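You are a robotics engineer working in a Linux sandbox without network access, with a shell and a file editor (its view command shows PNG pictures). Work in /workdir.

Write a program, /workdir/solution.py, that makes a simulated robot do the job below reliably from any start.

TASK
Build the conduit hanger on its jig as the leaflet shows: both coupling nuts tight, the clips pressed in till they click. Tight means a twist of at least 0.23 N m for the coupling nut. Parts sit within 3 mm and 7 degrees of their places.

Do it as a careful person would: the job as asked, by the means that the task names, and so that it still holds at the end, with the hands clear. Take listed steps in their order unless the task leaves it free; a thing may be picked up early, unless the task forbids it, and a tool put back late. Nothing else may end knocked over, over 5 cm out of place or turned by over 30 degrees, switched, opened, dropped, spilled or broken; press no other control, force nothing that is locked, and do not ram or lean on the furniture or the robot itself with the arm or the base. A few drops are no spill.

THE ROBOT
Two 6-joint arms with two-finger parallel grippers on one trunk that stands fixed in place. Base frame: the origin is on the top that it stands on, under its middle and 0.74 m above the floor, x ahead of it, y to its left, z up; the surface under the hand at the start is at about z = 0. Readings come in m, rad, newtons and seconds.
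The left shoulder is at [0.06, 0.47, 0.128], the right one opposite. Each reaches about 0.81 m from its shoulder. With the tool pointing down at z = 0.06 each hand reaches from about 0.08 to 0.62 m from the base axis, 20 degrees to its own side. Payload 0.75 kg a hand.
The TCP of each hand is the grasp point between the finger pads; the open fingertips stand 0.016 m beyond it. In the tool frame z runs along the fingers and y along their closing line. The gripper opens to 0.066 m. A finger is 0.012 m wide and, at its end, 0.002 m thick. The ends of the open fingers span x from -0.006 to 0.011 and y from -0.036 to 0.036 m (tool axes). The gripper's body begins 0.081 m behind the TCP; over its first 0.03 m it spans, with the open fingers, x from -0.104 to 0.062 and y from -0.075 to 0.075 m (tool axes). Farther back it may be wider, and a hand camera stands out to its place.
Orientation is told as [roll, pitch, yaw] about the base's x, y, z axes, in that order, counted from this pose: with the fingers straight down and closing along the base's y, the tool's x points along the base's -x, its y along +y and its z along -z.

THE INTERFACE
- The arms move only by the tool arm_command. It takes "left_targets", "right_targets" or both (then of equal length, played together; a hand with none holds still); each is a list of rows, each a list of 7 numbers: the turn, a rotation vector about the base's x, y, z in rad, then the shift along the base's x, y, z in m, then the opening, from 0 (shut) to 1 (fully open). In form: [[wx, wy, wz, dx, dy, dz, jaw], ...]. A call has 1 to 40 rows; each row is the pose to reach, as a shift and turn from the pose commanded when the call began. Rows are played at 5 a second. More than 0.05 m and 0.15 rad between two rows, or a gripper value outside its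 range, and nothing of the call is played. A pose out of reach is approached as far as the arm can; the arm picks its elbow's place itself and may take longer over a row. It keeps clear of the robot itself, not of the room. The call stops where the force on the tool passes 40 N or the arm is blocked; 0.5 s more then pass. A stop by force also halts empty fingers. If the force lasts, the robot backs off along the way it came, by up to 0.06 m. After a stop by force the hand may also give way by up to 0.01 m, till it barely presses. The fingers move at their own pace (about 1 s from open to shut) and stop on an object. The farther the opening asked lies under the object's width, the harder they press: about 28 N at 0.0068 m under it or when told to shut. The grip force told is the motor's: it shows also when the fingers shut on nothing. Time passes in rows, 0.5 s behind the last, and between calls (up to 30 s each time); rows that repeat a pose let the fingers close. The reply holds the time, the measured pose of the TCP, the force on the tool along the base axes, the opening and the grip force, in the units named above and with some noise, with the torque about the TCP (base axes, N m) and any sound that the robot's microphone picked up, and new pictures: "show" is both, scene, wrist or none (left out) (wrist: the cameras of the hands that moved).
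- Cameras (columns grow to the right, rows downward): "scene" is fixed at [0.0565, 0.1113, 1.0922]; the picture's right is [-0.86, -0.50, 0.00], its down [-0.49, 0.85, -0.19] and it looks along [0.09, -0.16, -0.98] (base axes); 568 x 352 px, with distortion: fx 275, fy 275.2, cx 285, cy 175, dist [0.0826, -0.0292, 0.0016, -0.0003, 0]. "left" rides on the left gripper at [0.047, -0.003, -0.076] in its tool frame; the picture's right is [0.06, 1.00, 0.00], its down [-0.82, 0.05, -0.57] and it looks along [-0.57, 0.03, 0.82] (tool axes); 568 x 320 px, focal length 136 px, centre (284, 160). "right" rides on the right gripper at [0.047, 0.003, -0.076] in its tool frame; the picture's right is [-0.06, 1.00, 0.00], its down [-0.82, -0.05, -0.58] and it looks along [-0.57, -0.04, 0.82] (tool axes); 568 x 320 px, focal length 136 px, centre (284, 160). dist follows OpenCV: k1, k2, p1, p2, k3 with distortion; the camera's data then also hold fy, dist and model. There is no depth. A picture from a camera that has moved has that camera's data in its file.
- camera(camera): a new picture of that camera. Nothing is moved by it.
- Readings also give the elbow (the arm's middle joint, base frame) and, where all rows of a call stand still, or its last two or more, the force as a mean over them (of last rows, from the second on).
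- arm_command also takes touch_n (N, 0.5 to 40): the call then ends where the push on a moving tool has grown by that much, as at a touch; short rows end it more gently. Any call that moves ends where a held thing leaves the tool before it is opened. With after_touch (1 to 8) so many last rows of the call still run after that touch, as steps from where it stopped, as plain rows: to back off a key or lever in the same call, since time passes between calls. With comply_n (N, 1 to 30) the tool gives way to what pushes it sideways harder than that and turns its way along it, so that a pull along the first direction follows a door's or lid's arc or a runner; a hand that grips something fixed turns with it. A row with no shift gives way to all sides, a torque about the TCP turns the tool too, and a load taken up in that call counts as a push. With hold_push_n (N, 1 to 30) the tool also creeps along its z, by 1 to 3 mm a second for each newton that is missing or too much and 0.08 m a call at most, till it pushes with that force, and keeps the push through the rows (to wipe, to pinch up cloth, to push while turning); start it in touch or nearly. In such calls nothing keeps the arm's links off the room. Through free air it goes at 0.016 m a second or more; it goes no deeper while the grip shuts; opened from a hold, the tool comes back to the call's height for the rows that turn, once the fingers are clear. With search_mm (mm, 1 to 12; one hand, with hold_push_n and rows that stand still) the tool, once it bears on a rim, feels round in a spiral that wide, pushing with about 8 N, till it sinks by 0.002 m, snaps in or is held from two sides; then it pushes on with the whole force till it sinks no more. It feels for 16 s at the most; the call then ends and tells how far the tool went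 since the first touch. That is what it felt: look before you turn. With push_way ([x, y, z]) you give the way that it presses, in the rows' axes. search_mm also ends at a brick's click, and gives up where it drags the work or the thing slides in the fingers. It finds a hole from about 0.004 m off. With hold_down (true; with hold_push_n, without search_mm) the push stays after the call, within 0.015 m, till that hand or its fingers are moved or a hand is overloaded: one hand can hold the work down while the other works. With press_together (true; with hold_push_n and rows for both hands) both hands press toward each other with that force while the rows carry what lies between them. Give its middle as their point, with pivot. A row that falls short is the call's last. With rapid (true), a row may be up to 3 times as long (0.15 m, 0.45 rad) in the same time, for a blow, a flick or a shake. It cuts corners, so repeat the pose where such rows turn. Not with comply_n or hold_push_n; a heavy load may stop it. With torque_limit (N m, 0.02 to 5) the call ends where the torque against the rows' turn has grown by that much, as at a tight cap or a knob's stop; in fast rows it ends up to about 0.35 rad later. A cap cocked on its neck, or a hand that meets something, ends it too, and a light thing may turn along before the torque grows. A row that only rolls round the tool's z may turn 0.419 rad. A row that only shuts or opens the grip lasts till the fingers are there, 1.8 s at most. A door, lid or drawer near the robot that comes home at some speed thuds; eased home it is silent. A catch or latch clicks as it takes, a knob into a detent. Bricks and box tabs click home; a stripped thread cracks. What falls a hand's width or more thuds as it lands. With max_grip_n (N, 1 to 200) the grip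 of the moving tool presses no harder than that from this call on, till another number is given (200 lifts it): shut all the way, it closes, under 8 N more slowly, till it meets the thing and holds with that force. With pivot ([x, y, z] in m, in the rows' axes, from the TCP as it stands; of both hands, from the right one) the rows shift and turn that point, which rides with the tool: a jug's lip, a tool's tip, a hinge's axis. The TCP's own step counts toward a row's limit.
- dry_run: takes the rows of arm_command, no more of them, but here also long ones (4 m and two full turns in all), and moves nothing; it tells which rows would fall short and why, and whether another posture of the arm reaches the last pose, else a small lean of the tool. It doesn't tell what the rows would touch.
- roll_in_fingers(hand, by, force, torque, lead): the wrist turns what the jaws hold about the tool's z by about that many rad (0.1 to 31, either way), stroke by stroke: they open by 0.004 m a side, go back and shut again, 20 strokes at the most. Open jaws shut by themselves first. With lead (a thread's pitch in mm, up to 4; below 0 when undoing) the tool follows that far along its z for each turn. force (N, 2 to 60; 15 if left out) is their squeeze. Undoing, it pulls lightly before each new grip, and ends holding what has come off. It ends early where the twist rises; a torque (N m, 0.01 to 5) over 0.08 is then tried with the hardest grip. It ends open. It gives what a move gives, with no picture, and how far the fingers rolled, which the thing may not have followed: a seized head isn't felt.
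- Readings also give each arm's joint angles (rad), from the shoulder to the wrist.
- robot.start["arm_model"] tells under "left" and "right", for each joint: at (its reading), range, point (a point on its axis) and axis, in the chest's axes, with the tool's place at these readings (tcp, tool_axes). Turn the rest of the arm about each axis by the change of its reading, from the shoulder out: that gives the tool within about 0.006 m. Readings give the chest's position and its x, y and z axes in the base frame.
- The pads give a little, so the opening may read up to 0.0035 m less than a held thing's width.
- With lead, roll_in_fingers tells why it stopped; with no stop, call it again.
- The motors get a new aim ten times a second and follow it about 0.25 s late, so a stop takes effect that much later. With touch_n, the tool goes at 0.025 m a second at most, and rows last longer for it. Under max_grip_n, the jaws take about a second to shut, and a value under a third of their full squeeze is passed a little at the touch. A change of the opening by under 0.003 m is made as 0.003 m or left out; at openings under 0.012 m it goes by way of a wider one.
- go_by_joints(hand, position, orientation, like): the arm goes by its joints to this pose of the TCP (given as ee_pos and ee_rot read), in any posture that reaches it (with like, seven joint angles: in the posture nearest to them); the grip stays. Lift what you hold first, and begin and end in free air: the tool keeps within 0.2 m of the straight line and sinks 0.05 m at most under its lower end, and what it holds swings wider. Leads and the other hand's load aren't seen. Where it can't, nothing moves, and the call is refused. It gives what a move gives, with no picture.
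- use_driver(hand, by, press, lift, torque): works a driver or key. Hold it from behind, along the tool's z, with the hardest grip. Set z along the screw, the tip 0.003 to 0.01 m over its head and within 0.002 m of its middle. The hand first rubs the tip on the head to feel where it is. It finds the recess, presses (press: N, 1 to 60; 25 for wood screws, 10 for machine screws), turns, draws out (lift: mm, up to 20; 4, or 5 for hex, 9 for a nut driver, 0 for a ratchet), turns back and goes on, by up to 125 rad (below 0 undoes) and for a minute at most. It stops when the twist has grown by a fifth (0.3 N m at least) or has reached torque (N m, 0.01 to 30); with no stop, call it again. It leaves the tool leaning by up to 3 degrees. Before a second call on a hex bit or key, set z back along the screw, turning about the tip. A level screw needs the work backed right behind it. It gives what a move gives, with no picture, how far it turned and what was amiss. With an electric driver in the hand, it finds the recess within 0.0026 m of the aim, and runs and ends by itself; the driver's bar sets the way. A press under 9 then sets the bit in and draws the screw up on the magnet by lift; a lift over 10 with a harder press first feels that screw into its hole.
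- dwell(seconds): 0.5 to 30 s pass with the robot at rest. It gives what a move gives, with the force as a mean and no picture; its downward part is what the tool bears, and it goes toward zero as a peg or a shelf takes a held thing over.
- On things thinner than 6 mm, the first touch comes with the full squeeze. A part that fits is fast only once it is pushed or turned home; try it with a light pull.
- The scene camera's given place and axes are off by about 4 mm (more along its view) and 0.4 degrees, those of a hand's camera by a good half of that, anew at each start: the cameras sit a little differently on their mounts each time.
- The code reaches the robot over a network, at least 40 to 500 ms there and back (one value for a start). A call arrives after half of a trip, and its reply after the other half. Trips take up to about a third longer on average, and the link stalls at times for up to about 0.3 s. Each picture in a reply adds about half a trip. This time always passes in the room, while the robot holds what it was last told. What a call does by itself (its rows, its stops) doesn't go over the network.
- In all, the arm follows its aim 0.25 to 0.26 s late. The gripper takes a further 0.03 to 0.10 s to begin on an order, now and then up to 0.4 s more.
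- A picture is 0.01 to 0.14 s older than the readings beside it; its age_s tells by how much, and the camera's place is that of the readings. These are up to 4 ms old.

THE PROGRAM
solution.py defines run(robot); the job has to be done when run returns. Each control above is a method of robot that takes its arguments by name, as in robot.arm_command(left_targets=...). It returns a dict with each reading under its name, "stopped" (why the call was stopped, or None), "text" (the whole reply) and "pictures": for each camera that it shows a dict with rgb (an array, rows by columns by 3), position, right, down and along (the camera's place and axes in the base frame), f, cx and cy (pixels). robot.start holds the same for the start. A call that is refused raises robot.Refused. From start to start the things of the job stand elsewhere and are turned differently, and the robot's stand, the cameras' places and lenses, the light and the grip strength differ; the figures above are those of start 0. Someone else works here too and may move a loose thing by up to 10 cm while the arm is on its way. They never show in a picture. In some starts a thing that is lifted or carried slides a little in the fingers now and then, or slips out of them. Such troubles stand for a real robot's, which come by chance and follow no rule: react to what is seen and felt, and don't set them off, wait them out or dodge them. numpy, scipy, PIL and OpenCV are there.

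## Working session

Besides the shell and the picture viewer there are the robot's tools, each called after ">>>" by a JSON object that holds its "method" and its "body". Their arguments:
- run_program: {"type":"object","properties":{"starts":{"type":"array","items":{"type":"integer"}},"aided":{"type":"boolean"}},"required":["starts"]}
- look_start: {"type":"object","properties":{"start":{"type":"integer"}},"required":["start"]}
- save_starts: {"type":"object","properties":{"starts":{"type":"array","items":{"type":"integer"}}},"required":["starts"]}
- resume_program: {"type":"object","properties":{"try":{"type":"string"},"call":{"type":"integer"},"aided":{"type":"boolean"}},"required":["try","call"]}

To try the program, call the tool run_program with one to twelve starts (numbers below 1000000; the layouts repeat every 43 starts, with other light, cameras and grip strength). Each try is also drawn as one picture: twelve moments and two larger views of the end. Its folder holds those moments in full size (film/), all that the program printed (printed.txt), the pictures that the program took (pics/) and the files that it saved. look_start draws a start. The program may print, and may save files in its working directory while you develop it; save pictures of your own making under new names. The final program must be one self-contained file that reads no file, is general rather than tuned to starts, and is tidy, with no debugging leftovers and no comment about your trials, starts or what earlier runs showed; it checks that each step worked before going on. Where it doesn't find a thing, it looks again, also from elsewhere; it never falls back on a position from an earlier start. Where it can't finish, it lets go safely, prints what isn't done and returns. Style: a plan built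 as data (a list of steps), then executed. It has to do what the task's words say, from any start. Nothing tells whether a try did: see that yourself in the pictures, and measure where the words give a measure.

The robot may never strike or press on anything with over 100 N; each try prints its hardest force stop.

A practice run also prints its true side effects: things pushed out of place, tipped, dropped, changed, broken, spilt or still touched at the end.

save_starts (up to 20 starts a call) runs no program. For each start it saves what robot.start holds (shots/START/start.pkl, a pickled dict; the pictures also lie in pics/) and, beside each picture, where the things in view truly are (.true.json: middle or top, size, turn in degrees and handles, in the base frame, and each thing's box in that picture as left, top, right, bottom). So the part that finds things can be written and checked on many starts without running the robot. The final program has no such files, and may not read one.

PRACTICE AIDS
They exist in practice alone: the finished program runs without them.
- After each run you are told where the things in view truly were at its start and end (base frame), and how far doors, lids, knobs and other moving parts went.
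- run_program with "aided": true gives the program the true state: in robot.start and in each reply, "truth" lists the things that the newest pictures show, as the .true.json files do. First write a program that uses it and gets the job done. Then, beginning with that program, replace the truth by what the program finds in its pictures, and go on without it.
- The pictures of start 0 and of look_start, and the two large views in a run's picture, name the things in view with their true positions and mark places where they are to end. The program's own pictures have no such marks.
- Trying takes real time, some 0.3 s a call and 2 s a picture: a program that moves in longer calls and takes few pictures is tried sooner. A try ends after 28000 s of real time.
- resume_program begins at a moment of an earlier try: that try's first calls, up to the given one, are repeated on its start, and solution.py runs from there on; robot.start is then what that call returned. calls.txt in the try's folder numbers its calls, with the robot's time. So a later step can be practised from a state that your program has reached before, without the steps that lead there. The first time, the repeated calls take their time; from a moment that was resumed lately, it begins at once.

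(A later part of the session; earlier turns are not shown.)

```bash
cd /workdir && ls && wc -l src/*
```

```text
arm0.py
armx.py
ba.py
ba0.pkl
bd.pkl
bd2.pkl
body.pkl
cal0.pkl
cal10.pkl
cal3.pkl
cal8.pkl
cap.py
clip_pics.pkl
dev.py
e1.py
ed.py
exp.py
exp0.py
exp_main.py
jigs.pkl
kin.py
mk.py
mk.sh
note.py
o1.txt
o2.txt
pics
plan_test.py
rec.py
rp.py
runs
shots
sol022.py
solution.py
src
start0
summ.py
t1.py
t10.py
t11.py
t12.py
t13.py
t14.py
t15.py
t16.py
t17.py
t18.py
t19.py
t2.py
t20.py
t21.py
t22.py
t23.py
t24.py
t25.py
t26.py
t27.py
t28.py
t29.py
t3.py
t30.py
t31.py
t32.py
t33.py
t34.py
t35.py
t36.py
t37.py
t38.py
t39.py
t4.py
t40.py
t41.py
t42.py
t43.py
t44.py
t45.py
t46.py
t47.py
t48.py
t49.py
t5.py
t50.py
t51.py
t52.py
t53.py
t54.py
t55.py
t56.py
t57.py
t58.py
t59.py
t6.py
t60.py
t61.py
t7.py
t8.py
t9.py
tools.py
v
vis0.py
   143 src/a_geometry.py
   137 src/b_shapes.py
   286 src/c_vision.py
   236 src/d_arm.py
   120 src/e_grips.py
   267 src/f_bench.py
   126 src/g_looking.py
   250 src/h_survey.py
   217 src/i_handling.py
   171 src/j_fitting.py
   181 src/k_job.py
  2134 total
```

```bash
cd /workdir && python summ.py 027 | cut -c1-220 | uniq -f1 | head -150
```

```text
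027_start68 FAILED N 29 ['end call 427 t 1169 cpu 220 MB 207'] aside0
   0:L 1:Lx2 2:L 3:L 3:L 3: 3:LR 3:(s0.01) 3: 1: 1: 1: 1:L(s0.77) 1: 1:(s0.55) 1:(s0.38) 1: 1:(s0.59) 1: 1: 1: 1: 1: 1: 1: 1:
   3@118 {#125 stopped in row 13 (left hand): the held thing left the tool; the commanded pose is now the measured one}
   3@118 T stopped in row 13 (left hand): the held thing left the tool; the commanded pose is now the measured one.
   3@127 {#137 stopped in row 10 (left hand): the held thing left the tool; the commanded pose is now the measured one}
   3@127 T stopped in row 10 (left hand): the held thing left the tool; the commanded pose is now the measured one.
   3@146 T the square washer has moved.
   3@167 T no square washer lies where one was seen.
   1@176 T no bolt lies where one was seen.
   1@184 T no bolt can be found.
   1@249 {#279 stopped in row 3 (left hand): the held thing left the tool; the commanded pose is now the measured one}
   1@249 T stopped in row 3 (left hand): the held thing left the tool; the commanded pose is now the measured one.
   1@286 T no bolt lies where one was seen.
   1@352 T no grip brings the bolt to its place.
   1@425 Giving up: the bolt at +125 mm did not work out.
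   1@425 Not done: the bolt at +125 mm; the square washer at +125 mm; the strut at +0 mm; the saddle washer at -125 mm; the saddle washer a
027_start69 BUILT N 28 ['end call 579 t 1544 cpu 106 MB 205'] aside0
   0:L 1:L 2:L 3:L 4:R 5:L 6:L 7:LLL[35.2 0.35] 8:RR[35.1 0.36] 9:(s0.00) 9:RL 10:RRR 11:RR 12:RR
   9@412 T no small clip lies where one was seen.
027_start70 BUILT N 33 ['end call 589 t 1463 cpu 106 MB 194'] aside0
   0:L 1:L 2:L 3:L 4:L 5:L 6:L 7:LLL[35.0 0.39] 8:RRR[35.0 0.40] 9:RLx4 10:RL 11:RRL 12:RRLx2
027_start71 BUILT N 33 ['end call 573 t 1348 cpu 112 MB 201'] aside0
   0:L 1:L 2:L 3:L 4:L 5:L 6:L 7:LRL[34.9 0.44] 8:RR[35.0 0.41] 9:RL 9:(s0.02) 9: 9:L 10:RL 11:RRL 12:RL
   9@395 T the small clip has moved.
   9@411 T no small clip lies where one was seen.
027_start72 FAILED N 33 ['end call 1152 t 2708 cpu 409 MB 204'] aside0
   0:L 1:Lx4 2:L 3:L 4:R 5:L 6:L 7:RLL[34.9 0.37] 8:RR 8: 8: 8: 8: 8: 8: 8: 8: 8: 8: 8: 8: 8: 8: 8: 8: 8:
   8@364 T the nut came off the bolt.
   8@410 T no coupling nut can be found.
   8@1149 Giving up: the coupling nut at +125 mm did not work out.
   8@1149 Not done: the coupling nut at +125 mm; the small clip at -75 mm; the large clip at -25 mm; the large clip at +25 mm; the small cli
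027_start73 FAILED N 26 ['end call 491 t 1186 cpu 113 MB 198'] aside0
   0:Lx2 1:L 2:L 2:L 3:L 4:L 5:L 6:L 7:RL[35.0 0.35] 8:RR[34.9 0.37] 9:RL 10:RL 11:R(s0.63) 11: 11: 11: 11: 11: 11: 11: 11: 11: 11: 11: 11: 11: 11: 11: 11: 11:
   2@85 {#93 stopped in row 5 (left hand): the held thing left the tool; the commanded pose is now the measured one}
   2@85 T stopped in row 5 (left hand): the held thing left the tool; the commanded pose is now the measured one.
   11@472 T no grip brings the large clip to its place.
   11@488 Giving up: the large clip at +25 mm did not work out.
   11@488 Not done: the large clip at +25 mm; the small clip at +75 mm.
027_start74 FAILED N  ['end call 188 t 571 cpu 115 MB 205'] aside0
   0: 0: 0: 0:L(s0.60) 0:L(s0.64) 0: 0:L(s0.59) 0:L(s0.64) 0: 0:L(s0.61) 0:L(s0.57) 0: 0:L(s0.58) 0:L(s0.61) 0: 0:L(s0.61) 0:L(s0.60) 0:
   0@41 T no bolt can be found.
   0@106 T no bolt lies where one was seen.
   0@155 T the bolt has moved.
   0@186 Giving up: the bolt at -125 mm did not work out.
   0@186 Not done: the bolt at -125 mm; the bolt at +125 mm; the square washer at -125 mm; the square washer at +125 mm; the strut at +0 mm
027_start75 BUILT N 26 ['end call 563 t 1418 cpu 102 MB 204'] aside0
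   0:Lx2 1:L 2:L 3:L 4:L 5:L 6:L 7:LL[35.1 0.36] 8:LRR[35.1 0.33] 9:RL 10:LL 11:RR 12:RLL
027_start76 BUILT N 28 ['end call 704 t 1956 cpu 129 MB 197'] aside1
   0:L 1:Lx5 2:L 3:L 4:L 5:L 6:L 7:LL[35.1 0.37] 8:RR 8:R[35.0 0.34] 9:RL 10:RRL 11:RR 12:RLR
jig 0.56 0.66 316; jig 0.48 0.71 368; jig 0.49 0.69 533; jig 0.25 0.03 49; jig 0.00 0.00 0; jig 0.40 0.27 154; jig 0.68 0.33 219; jig 0.67 0.33 249; j
   8@395 {#419 stopped in row 1 (right hand): the held thing left the tool; the commanded pose is now the measured one}
   8@395 T stopped in row 1 (right hand): the held thing left the tool; the commanded pose is now the measured one.
027_start77 FAILED N 33 ['end call 774 t 1644 cpu 215 MB 239'] aside0
   0:L 0:L 1:Lx10 1:Lx10 1: 0: 0: 1:Lx10 1:Lx10 1: 0: 1:Lx10 1:R 1: 1:(s0.62) 1:(s0.32) 1: 1:(s0.77) 1:(s0.64) 1: 1: 1: 1:
   0@41 T it does not sit in its place.
   1@81 T the bolt would not go in.
   1@545 T it does not sit in its place.
   1@589 T no bolt lies where one was seen.
   1@640 T no bolt can be found.
   1@771 Giving up: the bolt at +125 mm did not work out.
   1@771 Not done: the bolt at +125 mm; the square washer at -125 mm; the square washer at +125 mm; the strut at +0 mm; the saddle washer a
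027_start85 FAILED N  ['end call 88 t 186 cpu 12 MB 168'] aside0
   
jig 0.28 0.59 85; jig 0.06 0.50 23; jig 0.52 0.40 364; jig 0.57 0.43 624; jig 0.03 0.03 82; jig 0.18 0.05 95; jig 0.16 0.08 112; jig 0.29 0.11 404; ji
0.03 [11 -3.6 2.1]; 0.04 [-0.0 -9.2 8.3]; 0.05 [10 9.1 -4.4]; 0.00 [-5.3 2.2 2.9]; 0.01 [13 -17 1.0]; 0.05 [1.5 -3.3 8.6]; {#54 stopped in row 4 (righ
Surveying again: the right arm saw too little of the jig.
A survey view was left out: a pose was out of reach.
jig 0.37 0.34 152; jig 0.47 0.39 354; jig 0.49 0.42 460; jig 0.46 0.23 277; jig 0.00 0.00 0; jig 0.26 0.04 253; jig 0.26 0.05 266; jig 0.22 0.06 323; 
Giving up: the work place could not be made out.
027_start109 BUILT N 33 ['end call 606 t 1418 cpu 125 MB 205'] aside0
   0:L 1:L 2:L 3:L 4:R 5:L 6:L 7:RRL 7:L[35.1 0.40] 8:RL 8:(s0.06) 8: 8:RR[35.0 0.41] 9:RL 10:R 11:RR 11:R 12:RRx3
   7@216 {#250 stopped in row 3 (left hand): the held thing left the tool; the commanded pose is now the measured one}
   7@216 T stopped in row 3 (left hand): the held thing left the tool; the commanded pose is now the measured one.
   8@327 T the coupling nut has moved.
   8@349 T no coupling nut lies where one was seen.
   11@498 T it did not click.
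```

```bash
cd /workdir && cat src/a_geometry.py src/b_shapes.py
```

```text
"""Builds the conduit hanger on its jig with two arms, guided by the hand cameras."""
import collections
import contextlib
import copy
import itertools

import cv2
import numpy as np
from scipy import fft, ndimage
from scipy.optimize import least_squares
from scipy.spatial import cKDTree
from scipy.spatial.transform import Rotation

MM = 1e-3
DEG = np.pi / 180
UP = np.array([0.0, 0.0, 1.0])


class Trouble(Exception):
    """A step did not work out; the caller may look again and retry."""


# ---------------------------------------------------------------- rigid motions

def rot_x(a):
    c, s = np.cos(a), np.sin(a)
    return np.array([[1, 0, 0], [0, c, -s], [0, s, c]])


def rot_y(a):
    c, s = np.cos(a), np.sin(a)
    return np.array([[c, 0, s], [0, 1, 0], [-s, 0, c]])


def rot_z(a):
    c, s = np.cos(a), np.sin(a)
    return np.array([[c, -s, 0], [s, c, 0], [0, 0, 1]])


def frame(turn=None, place=(0, 0, 0)):
    T = np.eye(4)
    if turn is not None:
        T[:3, :3] = turn
    T[:3, 3] = place
    return T


def shift(x=0.0, y=0.0, z=0.0):
    return frame(None, (x, y, z))


def inverse(T):
    return frame(T[:3, :3].T, -T[:3, :3].T @ T[:3, 3])


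def carry(T, points):
    return np.asarray(points) @ T[:3, :3].T + T[:3, 3]


def nudged(T, step):
    """T turned about its own origin by step[:3] and shifted by step[3:], both in the outer axes."""
    return frame(Rotation.from_rotvec(step[:3]).as_matrix() @ T[:3, :3], T[:3, 3] + step[3:])


def step_to(A, B):
    """The step that nudges B onto A."""
    return np.r_[Rotation.from_matrix(A[:3, :3] @ B[:3, :3].T).as_rotvec(), A[:3, 3] - B[:3, 3]]


def length(v):
    return float(np.linalg.norm(v))


FINGERS_DOWN = np.diag([-1.0, 1.0, -1.0])


def tool_pose(place, yaw=0.0, pitch=0.0, roll=0.0):
    return frame(rot_z(yaw) @ rot_y(pitch) @ rot_x(roll) @ FINGERS_DOWN, place)


# ---------------------------------------------------------------- kinematics

SIDE = {'left': 1, 'right': -1}
UPPER_ARM, FOREARM, HAND = np.array([0.0596, 0.0, 0.3]), 0.3, 0.1998


def shoulder(side):
    return np.array([0.06, 0.47 * SIDE[side], 0.128])


def chain(q, side):
    """The tool's pose, and a point on and the direction of each joint's axis."""
    base = rot_z(q[0])
    upper = base @ rot_y(q[1])
    fore = upper @ rot_y(q[2])
    rolled = fore @ rot_z(q[3])
    bent = rolled @ rot_y(q[4])
    start = shoulder(side)
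    elbow = start + upper @ UPPER_ARM
    wrist = elbow + fore[:, 2] * FOREARM
    points = np.array([start, start, elbow, wrist, wrist, wrist])
    axes = np.array([UP, base[:, 1], base[:, 1], fore[:, 2], rolled[:, 1], bent[:, 2]])
    return frame(bent @ rot_z(q[5]), wrist + bent[:, 2] * HAND), points, axes


def forward(q, side):
    return chain(q, side)[0]


def jacobian(q, side, point=None):
    T, points, axes = chain(q, side)
    return np.vstack([axes.T, np.cross(axes, (T[:3, 3] if point is None else point) - points).T])


def joints_for(T, side):
    """Joint angles for a pose or a stack of poses, elbow up; NaN where the arm is too short."""
    turn = T[..., :3, :3]
    wrist = T[..., :3, 3] - turn[..., 2] * HAND - shoulder(side)
    out, span = np.hypot(wrist[..., 0], wrist[..., 1]), length(UPPER_ARM)
    crook = np.arctan2(UPPER_ARM[0], UPPER_ARM[2])
    with np.errstate(invalid='ignore'):
        bend = np.arccos((out ** 2 + wrist[..., 2] ** 2 - span ** 2 - FOREARM ** 2) / (2 * span * FOREARM))
    q0 = np.arctan2(wrist[..., 1], wrist[..., 0])
    q1 = np.arctan2(out, wrist[..., 2]) - np.arctan2(FOREARM * np.sin(bend), span + FOREARM * np.cos(bend)) - crook
    q2 = bend + crook
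    c, s, ce, se = (v[..., None] for v in (np.cos(q0), np.sin(q0), np.cos(q1 + q2), np.sin(q1 + q2)))
    ahead = c * turn[..., 0, :] + s * turn[..., 1, :]
    x, y = ce * ahead - se * turn[..., 2, :], c * turn[..., 1, :] - s * turn[..., 0, :]
    z = se * ahead + ce * turn[..., 2, :]
    return np.stack([q0, q1, q2, np.arctan2(y[..., 2], x[..., 2]), np.arccos(np.clip(z[..., 2], -1, 1)),
                     np.arctan2(z[..., 1], -z[..., 0])], -1)


def gravity_torques(q, side):
    """Roughly what the arm's own weight asks of each joint, in N m."""
    T, points, axes = chain(q, side)
    masses = [(1, 1.0, (points[0] + points[2]) / 2), (2, 1.0, (points[2] + points[3]) / 2),
              (5, 0.9, points[3] + 0.07 * T[:3, 2] - 0.015 * T[:3, 0])]
    torques = np.zeros(6)
    for last, mass, centre in masses:
        arm = centre - points
        torques[:last + 1] += (9.8 * mass * (arm[:, 0] * axes[:, 1] - arm[:, 1] * axes[:, 0]))[:last + 1]
    return torques


# ---------------------------------------------------------------- shapes (outlines in mm)

def rectangle(width, depth, x=0.0, y=0.0):
    return np.array([[-width, -depth], [width, -depth], [width, depth], [-width, depth]]) / 2 + [x, y]


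def arc(radius, angles, x=0.0, y=0.0):
    return np.c_[radius * np.cos(angles) + x, radius * np.sin(angles) + y]


def circle(diameter, x=0.0):
    return arc(diameter / 2, np.arange(16) * np.pi / 8, x)


def hexagon(across_flats):
    return arc(across_flats / np.sqrt(3), (np.arange(6) + 0.5) * np.pi / 3)


def outward(side):
    return np.r_[side[1], -side[0], 0] / length(side)


SIDEWAYS = frame(rot_x(np.pi / 2))


class Prism:
    """An outline with holes, drawn out along the z of its own axes."""

    def __init__(self, outline, low, high, holes=(), axes=np.eye(4), shiny=False):
        loops = [np.asarray(outline) * MM] + [np.asarray(hole)[::-1] * MM for hole in holes]
        self.corners = np.vstack(loops)
        self.sides = np.vstack([np.roll(loop, -1, 0) - loop for loop in loops])
        self.sides_before = np.vstack([loop - np.roll(loop, 1, 0) for loop in loops])
        self.low, self.high, self.axes, self.back = low * MM, high * MM, axes, inverse(axes)
        self.rings = [carry(axes, np.c_[loops[0], np.full(len(loops[0]), z)]) for z in (self.low, self.high)]
        self.normals = np.array([-UP, UP, *map(outward, self.sides_before[:len(outline)])]) @ axes[:3, :3].T
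        self.shiny = shiny

    def edges(self):
        """Each edge as its start, its run and the normals of the faces on its left and on its right."""
        for corner, side, before in zip(self.corners, self.sides, self.sides_before):
            for start, *ways in ((np.r_[corner, self.high], np.r_[side, 0], UP, outward(side)),
                                 (np.r_[corner, self.low], np.r_[side, 0], outward(side), -UP),
                                 (np.r_[corner, self.low], UP * (self.high - self.low), outward(before), outward(side))):
                yield carry(self.axes, start), *(self.axes[:3, :3] @ way for way in ways)

    def contains(self, points):
        p = carry(self.back, points)
        with np.errstate(all='ignore'):
            share = (p[:, 1:2] - self.corners[:, 1]) / self.sides[:, 1]
            crossed = (share >= 0) & (share < 1) & (self.corners[:, 0] + share * self.sides[:, 0] > p[:, :1])
        return (crossed.sum(1) % 2 == 1) & (p[:, 2] > self.low) & (p[:, 2] < self.high)

    def hit(self, origin, rays):
        """How many ray lengths lie between the origin and the prism; infinite for a miss."""
        o, d = carry(self.back, origin), rays @ self.back[:3, :3].T
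        e, w = self.sides, self.corners - o[:2]
        with np.errstate(all='ignore'):
            det = d[:, :1] * e[:, 1] - d[:, 1:2] * e[:, 0]
            t = (w[:, 0] * e[:, 1] - w[:, 1] * e[:, 0]) / det
            share = (w[:, 0] * d[:, 1:2] - w[:, 1] * d[:, :1]) / det
            crossed, z = (share >= 0) & (share < 1), o[2] + t * d[:, 2:]
            first = np.where(crossed & (t > 0) & (z >= self.low) & (z <= self.high), t, np.inf).min(1)
            for level in (self.low, self.high):
                cap = (level - o[2]) / d[:, 2]
                inside = (crossed & (t > cap[:, None])).sum(1) % 2 == 1
                first = np.where(inside & (cap > 0) & (cap < first), cap, first)
        return first


class Solid:
    """A union of prisms in one colour class, with points about 1 mm apart along its true edges."""

    def __init__(self, ink, *prisms):
        self.ink, self.prisms = ink, prisms
        rows, shiny = [], []
        for prism in prisms:
            for start, run, n1, n2 in prism.edges():
                count = max(1, round(length(run) / MM))
                rows += [(start + run * (k + 0.5) / count, run / count, n1, n2) for k in range(count)]
                shiny += [prism.shiny] * count
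        points, runs, n1, n2 = np.array(rows).transpose(1, 0, 2)
        across = np.cross(runs, n1) / np.linalg.norm(runs, axis=1, keepdims=True)
        filled = sum(self.contains(points + 0.1 * MM * (np.cos(a) * n1 + np.sin(a) * across)) * 1
                     for a in (np.arange(8) + 0.5) * np.pi / 4)
        blunt = (n1 * n2).sum(1) > 0.8
        real = np.where(blunt, filled < 6, (filled != 4) & (filled != 8))
        self.points, self.runs, self.n1, self.n2 = points[real], runs[real], n1[real], n2[real]
        self.sharp, self.shiny, self.rank = ~blunt[real], np.array(shiny)[real], np.arange(real.sum()) * 0.6180340 % 1
        self.corners = np.vstack([ring for prism in prisms for ring in prism.rings])
        self.centre = (self.corners.min(0) + self.corners.max(0)) / 2
        self.radius = np.linalg.norm(self.corners - self.centre, axis=1).max()

    def contains(self, points):
        return np.any([prism.contains(points) for prism in self.prisms], 0)

    def hit(self, origin, rays):
        to_centre = self.centre - origin
        along = rays @ to_centre / np.linalg.norm(rays, axis=1)
        near = np.nonzero(to_centre @ to_centre - along ** 2 < self.radius ** 2)[0]
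        first = np.full(len(rays), np.inf)
        if len(near):
            first[near] = np.min([prism.hit(origin, rays[near]) for prism in self.prisms], 0)
        return first


def clip_solid(ink, radius):
    angles, middle = np.radians(np.linspace(-214.2, 34.2, 11)), radius + 10.7
    ring = np.vstack([arc(radius + 0.1, angles, 0, middle), arc(radius - 3.9, angles[::-1], 0, middle)])
    return Solid(ink, Prism(ring, -11, 11, axes=SIDEWAYS), Prism(rectangle(2 * radius - 0.5, 22), 8, 13.4),
                 Prism(rectangle(25.8, 11.5), 0, 8))


BOARD_TOP, TRAY_FLOOR, TRAY_RIM, HALF_SPAN = 18 * MM, 24.4 * MM, 27.9 * MM, 125 * MM
POCKET = Solid('dark', Prism(rectangle(51, 51), 18, 27.9, [rectangle(45, 45)]),
               Prism(rectangle(45, 45), 18, 24.4, [hexagon(18)]))
BOARD = Solid(None, Prism(rectangle(340, 83), 0, 18))
TAB, LABEL = Solid(None, Prism(rectangle(26, 26), 0, 6)), Solid(None, Prism(rectangle(136, 17), 17, 18))
LEAFLET_WIDTH, LEAFLET_DEPTH, LEAFLET_HEIGHT = 420, 193, 265
LEAFLET = Solid(None, Prism([[-LEAFLET_DEPTH / 2, 0], [LEAFLET_DEPTH / 2, 0], [0, LEAFLET_HEIGHT]],
                            -LEAFLET_WIDTH / 2, LEAFLET_WIDTH / 2, axes=SIDEWAYS))
OWN_BODY = [(Solid(None, Prism(circle(96), 0, 60)), np.eye(4)),
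            *[(Solid(None, Prism(circle(206), 0, 20)), shift(*shoulder(side)[:2])) for side in SIDE]]
SOLIDS = {
    'bolt': Solid('metal', Prism(hexagon(17), 0, 6.4, shiny=True), Prism(circle(10), 6.4, 48)),
    'square washer': Solid('yellow', Prism(rectangle(41, 41), 0, 6, [circle(11.4)])),
    'strut': Solid('metal', Prism(rectangle(300, 41), 19, 21, [circle(11.5, x) for x in (-125, 125)]
                                  + [rectangle(26.9, 13.7, x) for x in (-75, -25, 25, 75)]),
                   *[Prism(rectangle(300, 2, 0, y), 0, 19) for y in (-19.5, 19.5)]),
    'saddle washer': Solid('green', Prism(rectangle(40, 52), 10.6, 16, [circle(11.4)]),
                           *[Prism(rectangle(40, 4.5, 0, y), 0, 10.6) for y in (-23.75, 23.75)]),
    'coupling nut': Solid('metal', Prism(hexagon(17), 0, 30, [circle(10)], shiny=True)),
    'small clip': clip_solid('blue', 15.5),
    'large clip': clip_solid('orange', 19),
}
```

```bash
cd /workdir && cat src/c_vision.py
```

```text
# ---------------------------------------------------------------- pictures

FINGER_OUTLINE = np.array([[0, -1, 18], [10, -1, 16], [10, -3, 16], [20, -28, -37], [27, -8, -45], [27, -60, -45],
                           [29, -200, -52], [0, -200, -70], [-13, -5, -71], [-22, -6, -57]]) * MM


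def soft(x):
    return 1 / (1 + np.exp(-np.clip(x, -20, 20)))


INKS = {
    'green': lambda red, blue, light: soft((-red - 0.33) / 0.06) * soft((0.4 - blue) / 0.08),
    'blue': lambda red, blue, light: soft((blue - 0.55) / 0.08) * soft((-red - 0.2) / 0.08),
    'orange': lambda red, blue, light: soft((red - 0.32 + 0.05 * np.minimum(light, 0)) / 0.05),
    'yellow': lambda red, blue, light: (soft((-blue - 0.42 + 0.55 * np.minimum(light, 0.3)) / 0.07)
                                        * soft((0.24 - red) / 0.04)),
    'dark': lambda red, blue, light: (np.maximum(soft((-light - 0.4) / 0.08) * soft((blue - red - 0.1) / 0.05),
                                                 soft((-light - 1.4) / 0.15))
                                      * soft((red + 0.38) / 0.05) * soft((0.4 - red) / 0.05)),
    'metal': lambda red, blue, light: (soft((blue - red - 0.17) / 0.04) * soft((red + 0.36) / 0.05)
                                       * soft((0.5 - blue) / 0.05) * soft((light + 1) / 0.15)),
}


class Picture:
    """A hand camera's picture, with the camera's pose and a mask of what the fingers leave in view.

    Colours are judged against the table's wood. How warm that looks to this camera is given, or else is taken from
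    the picture itself, which then has to show mostly wood.
    """

    def __init__(self, shot, q, tool, mount, gap, warmth=None):
        self.rgb, self.focal, self.middle = shot['rgb'], shot['f'], np.array([shot['cx'], shot['cy']]) - 0.5
        self.size = np.array(self.rgb.shape[1::-1])
        self.q, self.pose = q, tool @ mount
        fingers = np.zeros(self.rgb.shape[:2], np.uint8)
        for way in (1, -1):
            corners = self.pixels(carry(inverse(mount), (FINGER_OUTLINE - [0, gap / 2, 0]) * [1, way, 1]))
            for patch in ([0, 1, 2, 3, 4, 9], [4, 5, 6, 7, 8, 9]):
                cv2.fillConvexPoly(fingers, cv2.convexHull(corners[patch].round().astype(np.int32)), 1)
        self.free = cv2.dilate(fingers, cv2.getStructuringElement(cv2.MORPH_ELLIPSE, (7, 7))) == 0
        colours = self.rgb[:170:2, ::2][self.free[:170:2, ::2]] + 8.0
        colours = colours[colours[:, 1] >= 0.5 * np.percentile(colours[:, 1], 80)]
        warmths = np.log(colours[:, 0] / colours[:, 2])
        self.warmth = np.median(warmths) if warmth is None else warmth
        wooden = (warmths > self.warmth - 0.15) & (warmths < self.warmth + 0.28)
        self.wood = np.median(colours[wooden] if wooden.any() else colours, 0).astype(np.float32)
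        self.inks = {}

    def pixels(self, points):
        return points[..., :2] / np.maximum(points[..., 2:], 1e-3) * self.focal + self.middle

    def project(self, world_points):
        return self.pixels(carry(inverse(self.pose), world_points))

    def rays(self, pixels):
        return np.c_[(pixels - self.middle) / self.focal, np.ones(len(pixels))]

    def without(self, items):
        """This picture with the outlines of some posed solids masked out."""
        hidden = np.zeros(self.free.shape, np.uint8)
        for solid, pose in items:
            points = carry(inverse(self.pose) @ pose, solid.points[::3])
            pixels = self.pixels(points[points[:, 2] > 0.01])
            if len(pixels):
                cv2.fillConvexPoly(hidden, cv2.convexHull(pixels.round().astype(np.int32)), 1)
        rest = copy.copy(self)
        rest.free = self.free & (cv2.dilate(hidden, np.ones((5, 5), np.uint8)) == 0)
        return rest

    def shows(self, pixels, border=3):
        inside = ((pixels > border) & (pixels < self.size - 1 - border)).all(1)
        column, row = np.clip(pixels.round(), 0, self.size - 1).astype(int).T
        return inside & self.free[row, column]

    def tints(self):
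        """Redness, blueness and lightness as log ratios to the table's wood."""
        logs = np.log((cv2.GaussianBlur(self.rgb.astype(np.float32), (0, 0), 0.6) + 8) / self.wood)
        return logs[..., 0] - logs[..., 1], logs[..., 2] - logs[..., 1], logs[..., 1]

    def edges(self):
        logs = np.log(cv2.GaussianBlur(self.rgb.astype(np.float32), (0, 0), 1.0) + 20)
        slopes = np.sqrt(sum(cv2.Sobel(logs, -1, *way) ** 2 for way in ((1, 0), (0, 1))).mean(2)) / 8
        return slopes * ndimage.minimum_filter(self.free, 5)

    def ink(self, name):
        if name not in self.inks:
            self.inks[name] = (INKS[name](*self.tints()) * 255).astype(np.uint8)
        return self.inks[name]


def sampled(image, pixels):
    return cv2.remap(image, pixels.astype(np.float32), None, cv2.INTER_CUBIC,
                     borderMode=cv2.BORDER_REPLICATE).astype(np.float32)


def first_hits(items, rays):
    """Distances along camera rays to solids posed in the camera's axes."""
    first = np.full(len(rays), np.inf)
    for solid, pose in items:
        back = inverse(pose)
        first = np.minimum(first, solid.hit(back[:3, 3], rays @ back[:3, :3].T))
    return first


def gleaming(normals, to_eye, up):
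    """Whether shiny faces look grey: they do where they mirror what is above, else they take the table's colour."""
    facing = (normals * to_eye).sum(1, keepdims=True)
    return (facing[:, 0] > 0) & ((2 * facing * normals - to_eye) @ up > 0)


def visible_edges(picture, item, scene, spacing=2.0):
    """Edge points of one solid in the camera's axes, their normals in the picture, and the side that has its ink."""
    solid, pose = item
    to_eye, up = inverse(pose)[:3, 3] - solid.points, (picture.pose @ pose)[2, :3]
    faces1, faces2 = (to_eye * solid.n1).sum(1) > 0, (to_eye * solid.n2).sum(1) > 0
    points = carry(pose, solid.points)
    pixels = picture.pixels(points)
    runs = picture.pixels(points + solid.runs @ pose[:3, :3].T) - pixels
    span = np.linalg.norm(runs, axis=1)
    keep = np.nonzero(((faces1 != faces2) | (faces1 & solid.sharp)) & (points[:, 2] > 0.02)
                      & (solid.rank < span / spacing) & picture.shows(pixels))[0]
    keep = keep[first_hits(scene, points[keep]) > 1 - 0.5 * MM / np.linalg.norm(points[keep], axis=1)]
    normals = runs[keep, ::-1] * [1, -1] / span[keep, None]
    before, after = (np.isfinite(first_hits([item], picture.rays(pixels[keep] + way * normals))) for way in (-0.8, 0.8))
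    left, right = (gleaming(faces[keep], to_eye[keep], up) for faces in (solid.n1, solid.n2))
    return points[keep], normals, np.where(solid.shiny[keep], 1.0 * right - left, 1.0 * before - after)


class Evidence:
    """For each visible edge point of some solids: how it moves with their pose, and the picture across it."""

    STEP = 0.5

    def __init__(self, pictures, members, pose, others, spread):
        found = []
        for picture in pictures:
            back = inverse(picture.pose)
            items = [(solid, back @ pose @ offset) for solid, offset in members]
            scene = items + [(solid, back @ place) for solid, place in others]
            edges = [visible_edges(picture, item, scene) for item in items]
            points, normals, sides = (np.concatenate(column) for column in zip(*edges))
            if len(points) > 3:
                pull = np.c_[normals, -(normals * points[:, :2]).sum(1) / points[:, 2]] * picture.focal / points[:, 2:]
                pull = pull @ picture.pose[:3, :3].T
                slopes = np.c_[np.cross(carry(picture.pose, points) - pose[:3, 3], pull), pull]
                inks = np.concatenate([[solid.ink] * len(edge[0]) for (solid, _), edge in zip(members, edges)])
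                found.append((picture, picture.pixels(points), normals, sides, inks, slopes))
        self.count = sum(len(entry[1]) for entry in found)
        if self.count:
            self.slopes = np.vstack([entry[5] for entry in found])
            self.outer = np.concatenate([entry[3] for entry in found]) != 0
            self.doubt = np.sqrt(np.percentile(((self.slopes @ spread) * self.slopes).sum(1), 90))
            self.reach = np.clip(np.ceil(2.5 * self.doubt), 2, 14)
            self.offsets = np.arange(-self.reach, self.reach + 0.1, self.STEP)
            columns = zip(*(self.profiles(*entry[:5]) for entry in found))
            self.contrast, self.strength, self.weight = (np.concatenate(column) for column in columns)

    def profiles(self, picture, pixels, normals, sides, inks):
        offsets = np.arange(-self.reach - 1.5, self.reach + 1.6, self.STEP)
        lines = pixels[:, None] + normals[:, None] * offsets[:, None]
        along = (normals[:, ::-1] * [1, -1])[:, None]
        colours = sum(sampled(picture.rgb, lines + k * along) for k in (-1, 0, 1)) / 3
        contrast = np.linalg.norm(colours[:, 4:-2] - colours[:, 2:-4], axis=2)
        strength = contrast ** 2 / (contrast ** 2 + 18 ** 2)
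        for name in set(inks):
            rows = (inks == name) & (sides != 0)
            if rows.any():
                ink = sampled(picture.ink(name), lines[rows]) / 255
                fall = (ink[:, :-6] - ink[:, 6:]) * sides[rows, None]
                strength[rows] *= np.clip(0.6 + fall, 0.3, 1) if name == 'metal' else np.clip(0.15 + fall, 0.05, 1)
        strength *= picture.shows(lines[:, 3:-3].reshape(-1, 2), 0).reshape(strength.shape)
        distance, index = cKDTree(pixels).query(pixels, 8, distance_upper_bound=3.2)
        index = index.clip(0, len(pixels) - 1)
        apart = abs(((pixels[index] - pixels[:, None]) * normals[:, None]).sum(2))
        parallel = abs((normals[index] * normals[:, None]).sum(2)) > 0.9
        crowded = (np.isfinite(distance) & parallel & (apart > 0.5) & (apart < 2.2)).any(1)
        return contrast, strength, np.where(sides != 0, np.where(crowded, 0.5, 1.0), np.where(crowded, 0.05, 0.4))

    def search(self, home, spread, rng):
        """The step that lays most edge points on edges of the picture, by narrowing random trials."""
        stiffness, mean, cover = np.linalg.inv(spread), home, spread * 1.5
        rows = rng.permutation(self.count)[:300]
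        for blur in (self.doubt / 2.5, self.doubt / 4, self.doubt / 8, 0.3, 0.2):
            gain = ndimage.gaussian_filter1d(self.strength[rows], max(blur, 0.2) / self.STEP, axis=1, mode='constant')
            gain = np.pad(gain * (self.weight[rows, None] * (1 + blur) * self.count / len(rows)), ((0, 0), (1, 1)))
            steps = mean + rng.normal(size=(700, 6)) @ np.linalg.cholesky(cover).T
            cells = ((steps @ self.slopes[rows].T + self.reach) / self.STEP + 1.5).astype(int).clip(0, gain.shape[1] - 1)
            merit = gain[np.arange(len(rows)), cells].sum(1) - (((steps - home) @ stiffness) * (steps - home)).sum(1)
            best = steps[np.argsort(-merit)[:25]]
            mean, cover = best[:8].mean(0), np.cov(best.T) + 0.15 * cover
        return mean

    def settle(self, home, spread):
        """Least squares onto the nearest edges: the step, its information and the share of edges that agree."""
        c, rows = self.contrast, np.arange(self.count)
        peak = np.pad((c[:, 1:-1] >= c[:, :-2]) & (c[:, 1:-1] > c[:, 2:]), ((0, 0), (1, 1)))
        k = (self.strength * peak * np.exp(-0.5 * (self.offsets / 1.1) ** 2)).argmax(1).clip(1, c.shape[1] - 2)
        before, top, after = c[rows, k - 1], c[rows, k], c[rows, k + 1]
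        seen = self.offsets[k] + self.STEP * np.clip((before - after) / np.minimum(2 * (before - 2 * top + after), -1e-6),
                                                     -0.5, 0.5)
        trust, stiffness, step = self.strength[rows, k] * peak[rows, k], np.linalg.inv(spread), np.zeros(6)
        for width in (1.0, 0.6, 0.45, 0.45):
            agree = trust / (1 + ((seen - self.slopes @ step) / width) ** 2)
            weights = agree * self.weight / 0.7 ** 2
            information = self.slopes.T @ (self.slopes * weights[:, None])
            step = np.linalg.solve(information + stiffness, self.slopes.T @ (weights * seen) + stiffness @ home)
        return step, information, (agree * self.weight).sum() / self.weight.sum()


class Fit:
    """The pose of a rigid group of solids that best matches the pictures, near a guess with a given spread."""

    def __init__(self, pictures, members, guess, spread, others=()):
        self.pose, self.information, self.support, self.count = guess, np.zeros((6, 6)), 0.0, 0
        rng, window = np.random.default_rng(0), spread
        for stage in range(4):
            evidence = Evidence(pictures, members, self.pose, others, window)
            if evidence.count < 8:
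                self.support = 0.0
                break
            home = step_to(guess, self.pose)
            if stage < 2 and evidence.doubt > 0.7:
                step = evidence.search(home if stage == 0 else np.zeros(6), window, rng)
                window = window * min(0.5, max(0.25, 0.6 / evidence.doubt)) ** 2
            else:
                step, self.information, self.support = evidence.settle(home, spread)
                self.count, window = evidence.count, window * 1e-2
            self.pose = nudged(self.pose, step)
        self.spread = np.linalg.inv(self.information + np.linalg.inv(spread))


def spread_of(tilt, turn, slide, rise):
    """A covariance from doubts in degrees and millimetres."""
    return np.diag(np.r_[np.array([tilt, tilt, turn]) * DEG, np.array([slide, slide, rise]) * MM] ** 2)


def spread_about(spread, axes, pivot, point):
    """A covariance given in some axes and about a pivot, as one in the base's axes about another point."""
    lever = np.kron(np.eye(2), axes)
    lever[3:, :3] = np.cross(axes.T, point - pivot).T
    return lever @ spread @ lever.T


class Patch:
    """A square of a level plane as several pictures show it in one ink, to try silhouettes against."""

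    def __init__(self, pictures, ink, centre, half, cell=MM):
        self.centre, self.cell, self.half = np.asarray(centre), cell, round(half / cell)
        steps = np.arange(-self.half, self.half + 1) * cell
        places = (self.centre + np.dstack([*np.meshgrid(steps, steps), np.zeros((len(steps),) * 2)])).reshape(-1, 3)
        self.views, self.shape = [], (fft.next_fast_len(len(steps), True),) * 2
        for picture in pictures:
            pixels = picture.project(places)
            shown = picture.shows(pixels).reshape(len(steps), -1).astype(np.float32)
            if shown.mean() > 0.1:
                inked = sampled(picture.ink(ink), pixels.reshape(*shown.shape, 2)) / 255
                self.views.append((picture.pose[:3, 3], fft.rfft2(np.array([inked * shown, shown]), self.shape)))

    def silhouette(self, eye, items, half):
        mask = np.zeros((2 * half + 1,) * 2, np.uint8)
        for solid, pose in items:
            for prism in solid.prisms:
                rays = carry(pose, np.array(prism.rings)) - eye
                hits = eye + rays * (self.centre[2] - eye[2]) / np.minimum(rays[..., 2:], -1e-3)
                low, high = (((hits - self.centre)[..., :2] / self.cell + half) * 8).round().astype(np.int32)
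                faces = [low, high, *np.stack([low, high, np.roll(high, 1, 0), np.roll(low, 1, 0)], 1)]
                inked = gleaming(prism.normals @ pose[:3, :3].T, -rays.mean((0, 1)), UP) | (not prism.shiny)
                for face in itertools.compress(faces, inked):
                    cv2.fillPoly(mask, [face], 1, shift=3)
        return mask

    def match(self, members, pose, reach):
        """The level shift of solids that best covers the ink and leaves a band around them bare: (merit, pose)."""
        steps = round(reach / self.cell)
        spectra = np.zeros((2, 2, self.shape[0], self.shape[1] // 2 + 1), np.complex64)
        for eye, images in self.views:
            inside = self.silhouette(eye, [(solid, pose @ offset) for solid, offset in members], self.half - steps)
            band = cv2.dilate(inside, np.ones((2 * max(2, round(4 * MM / self.cell)) + 1,) * 2, np.uint8)) - inside
            spectra += fft.rfft2(np.float32([inside, band]), self.shape).conj()[:, None] * images
        (ink, area), (band_ink, band_area) = fft.irfft2(spectra, self.shape)[..., :2 * steps + 1, :2 * steps + 1]
        merit = 1.3 * ink / (area + 0.3 * area.max() + 1) - band_ink / (band_area + 1)
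        row, column = np.array(np.unravel_index(merit.argmax(), merit.shape)) - steps
        return merit.max(), shift(column * self.cell, row * self.cell) @ pose
```

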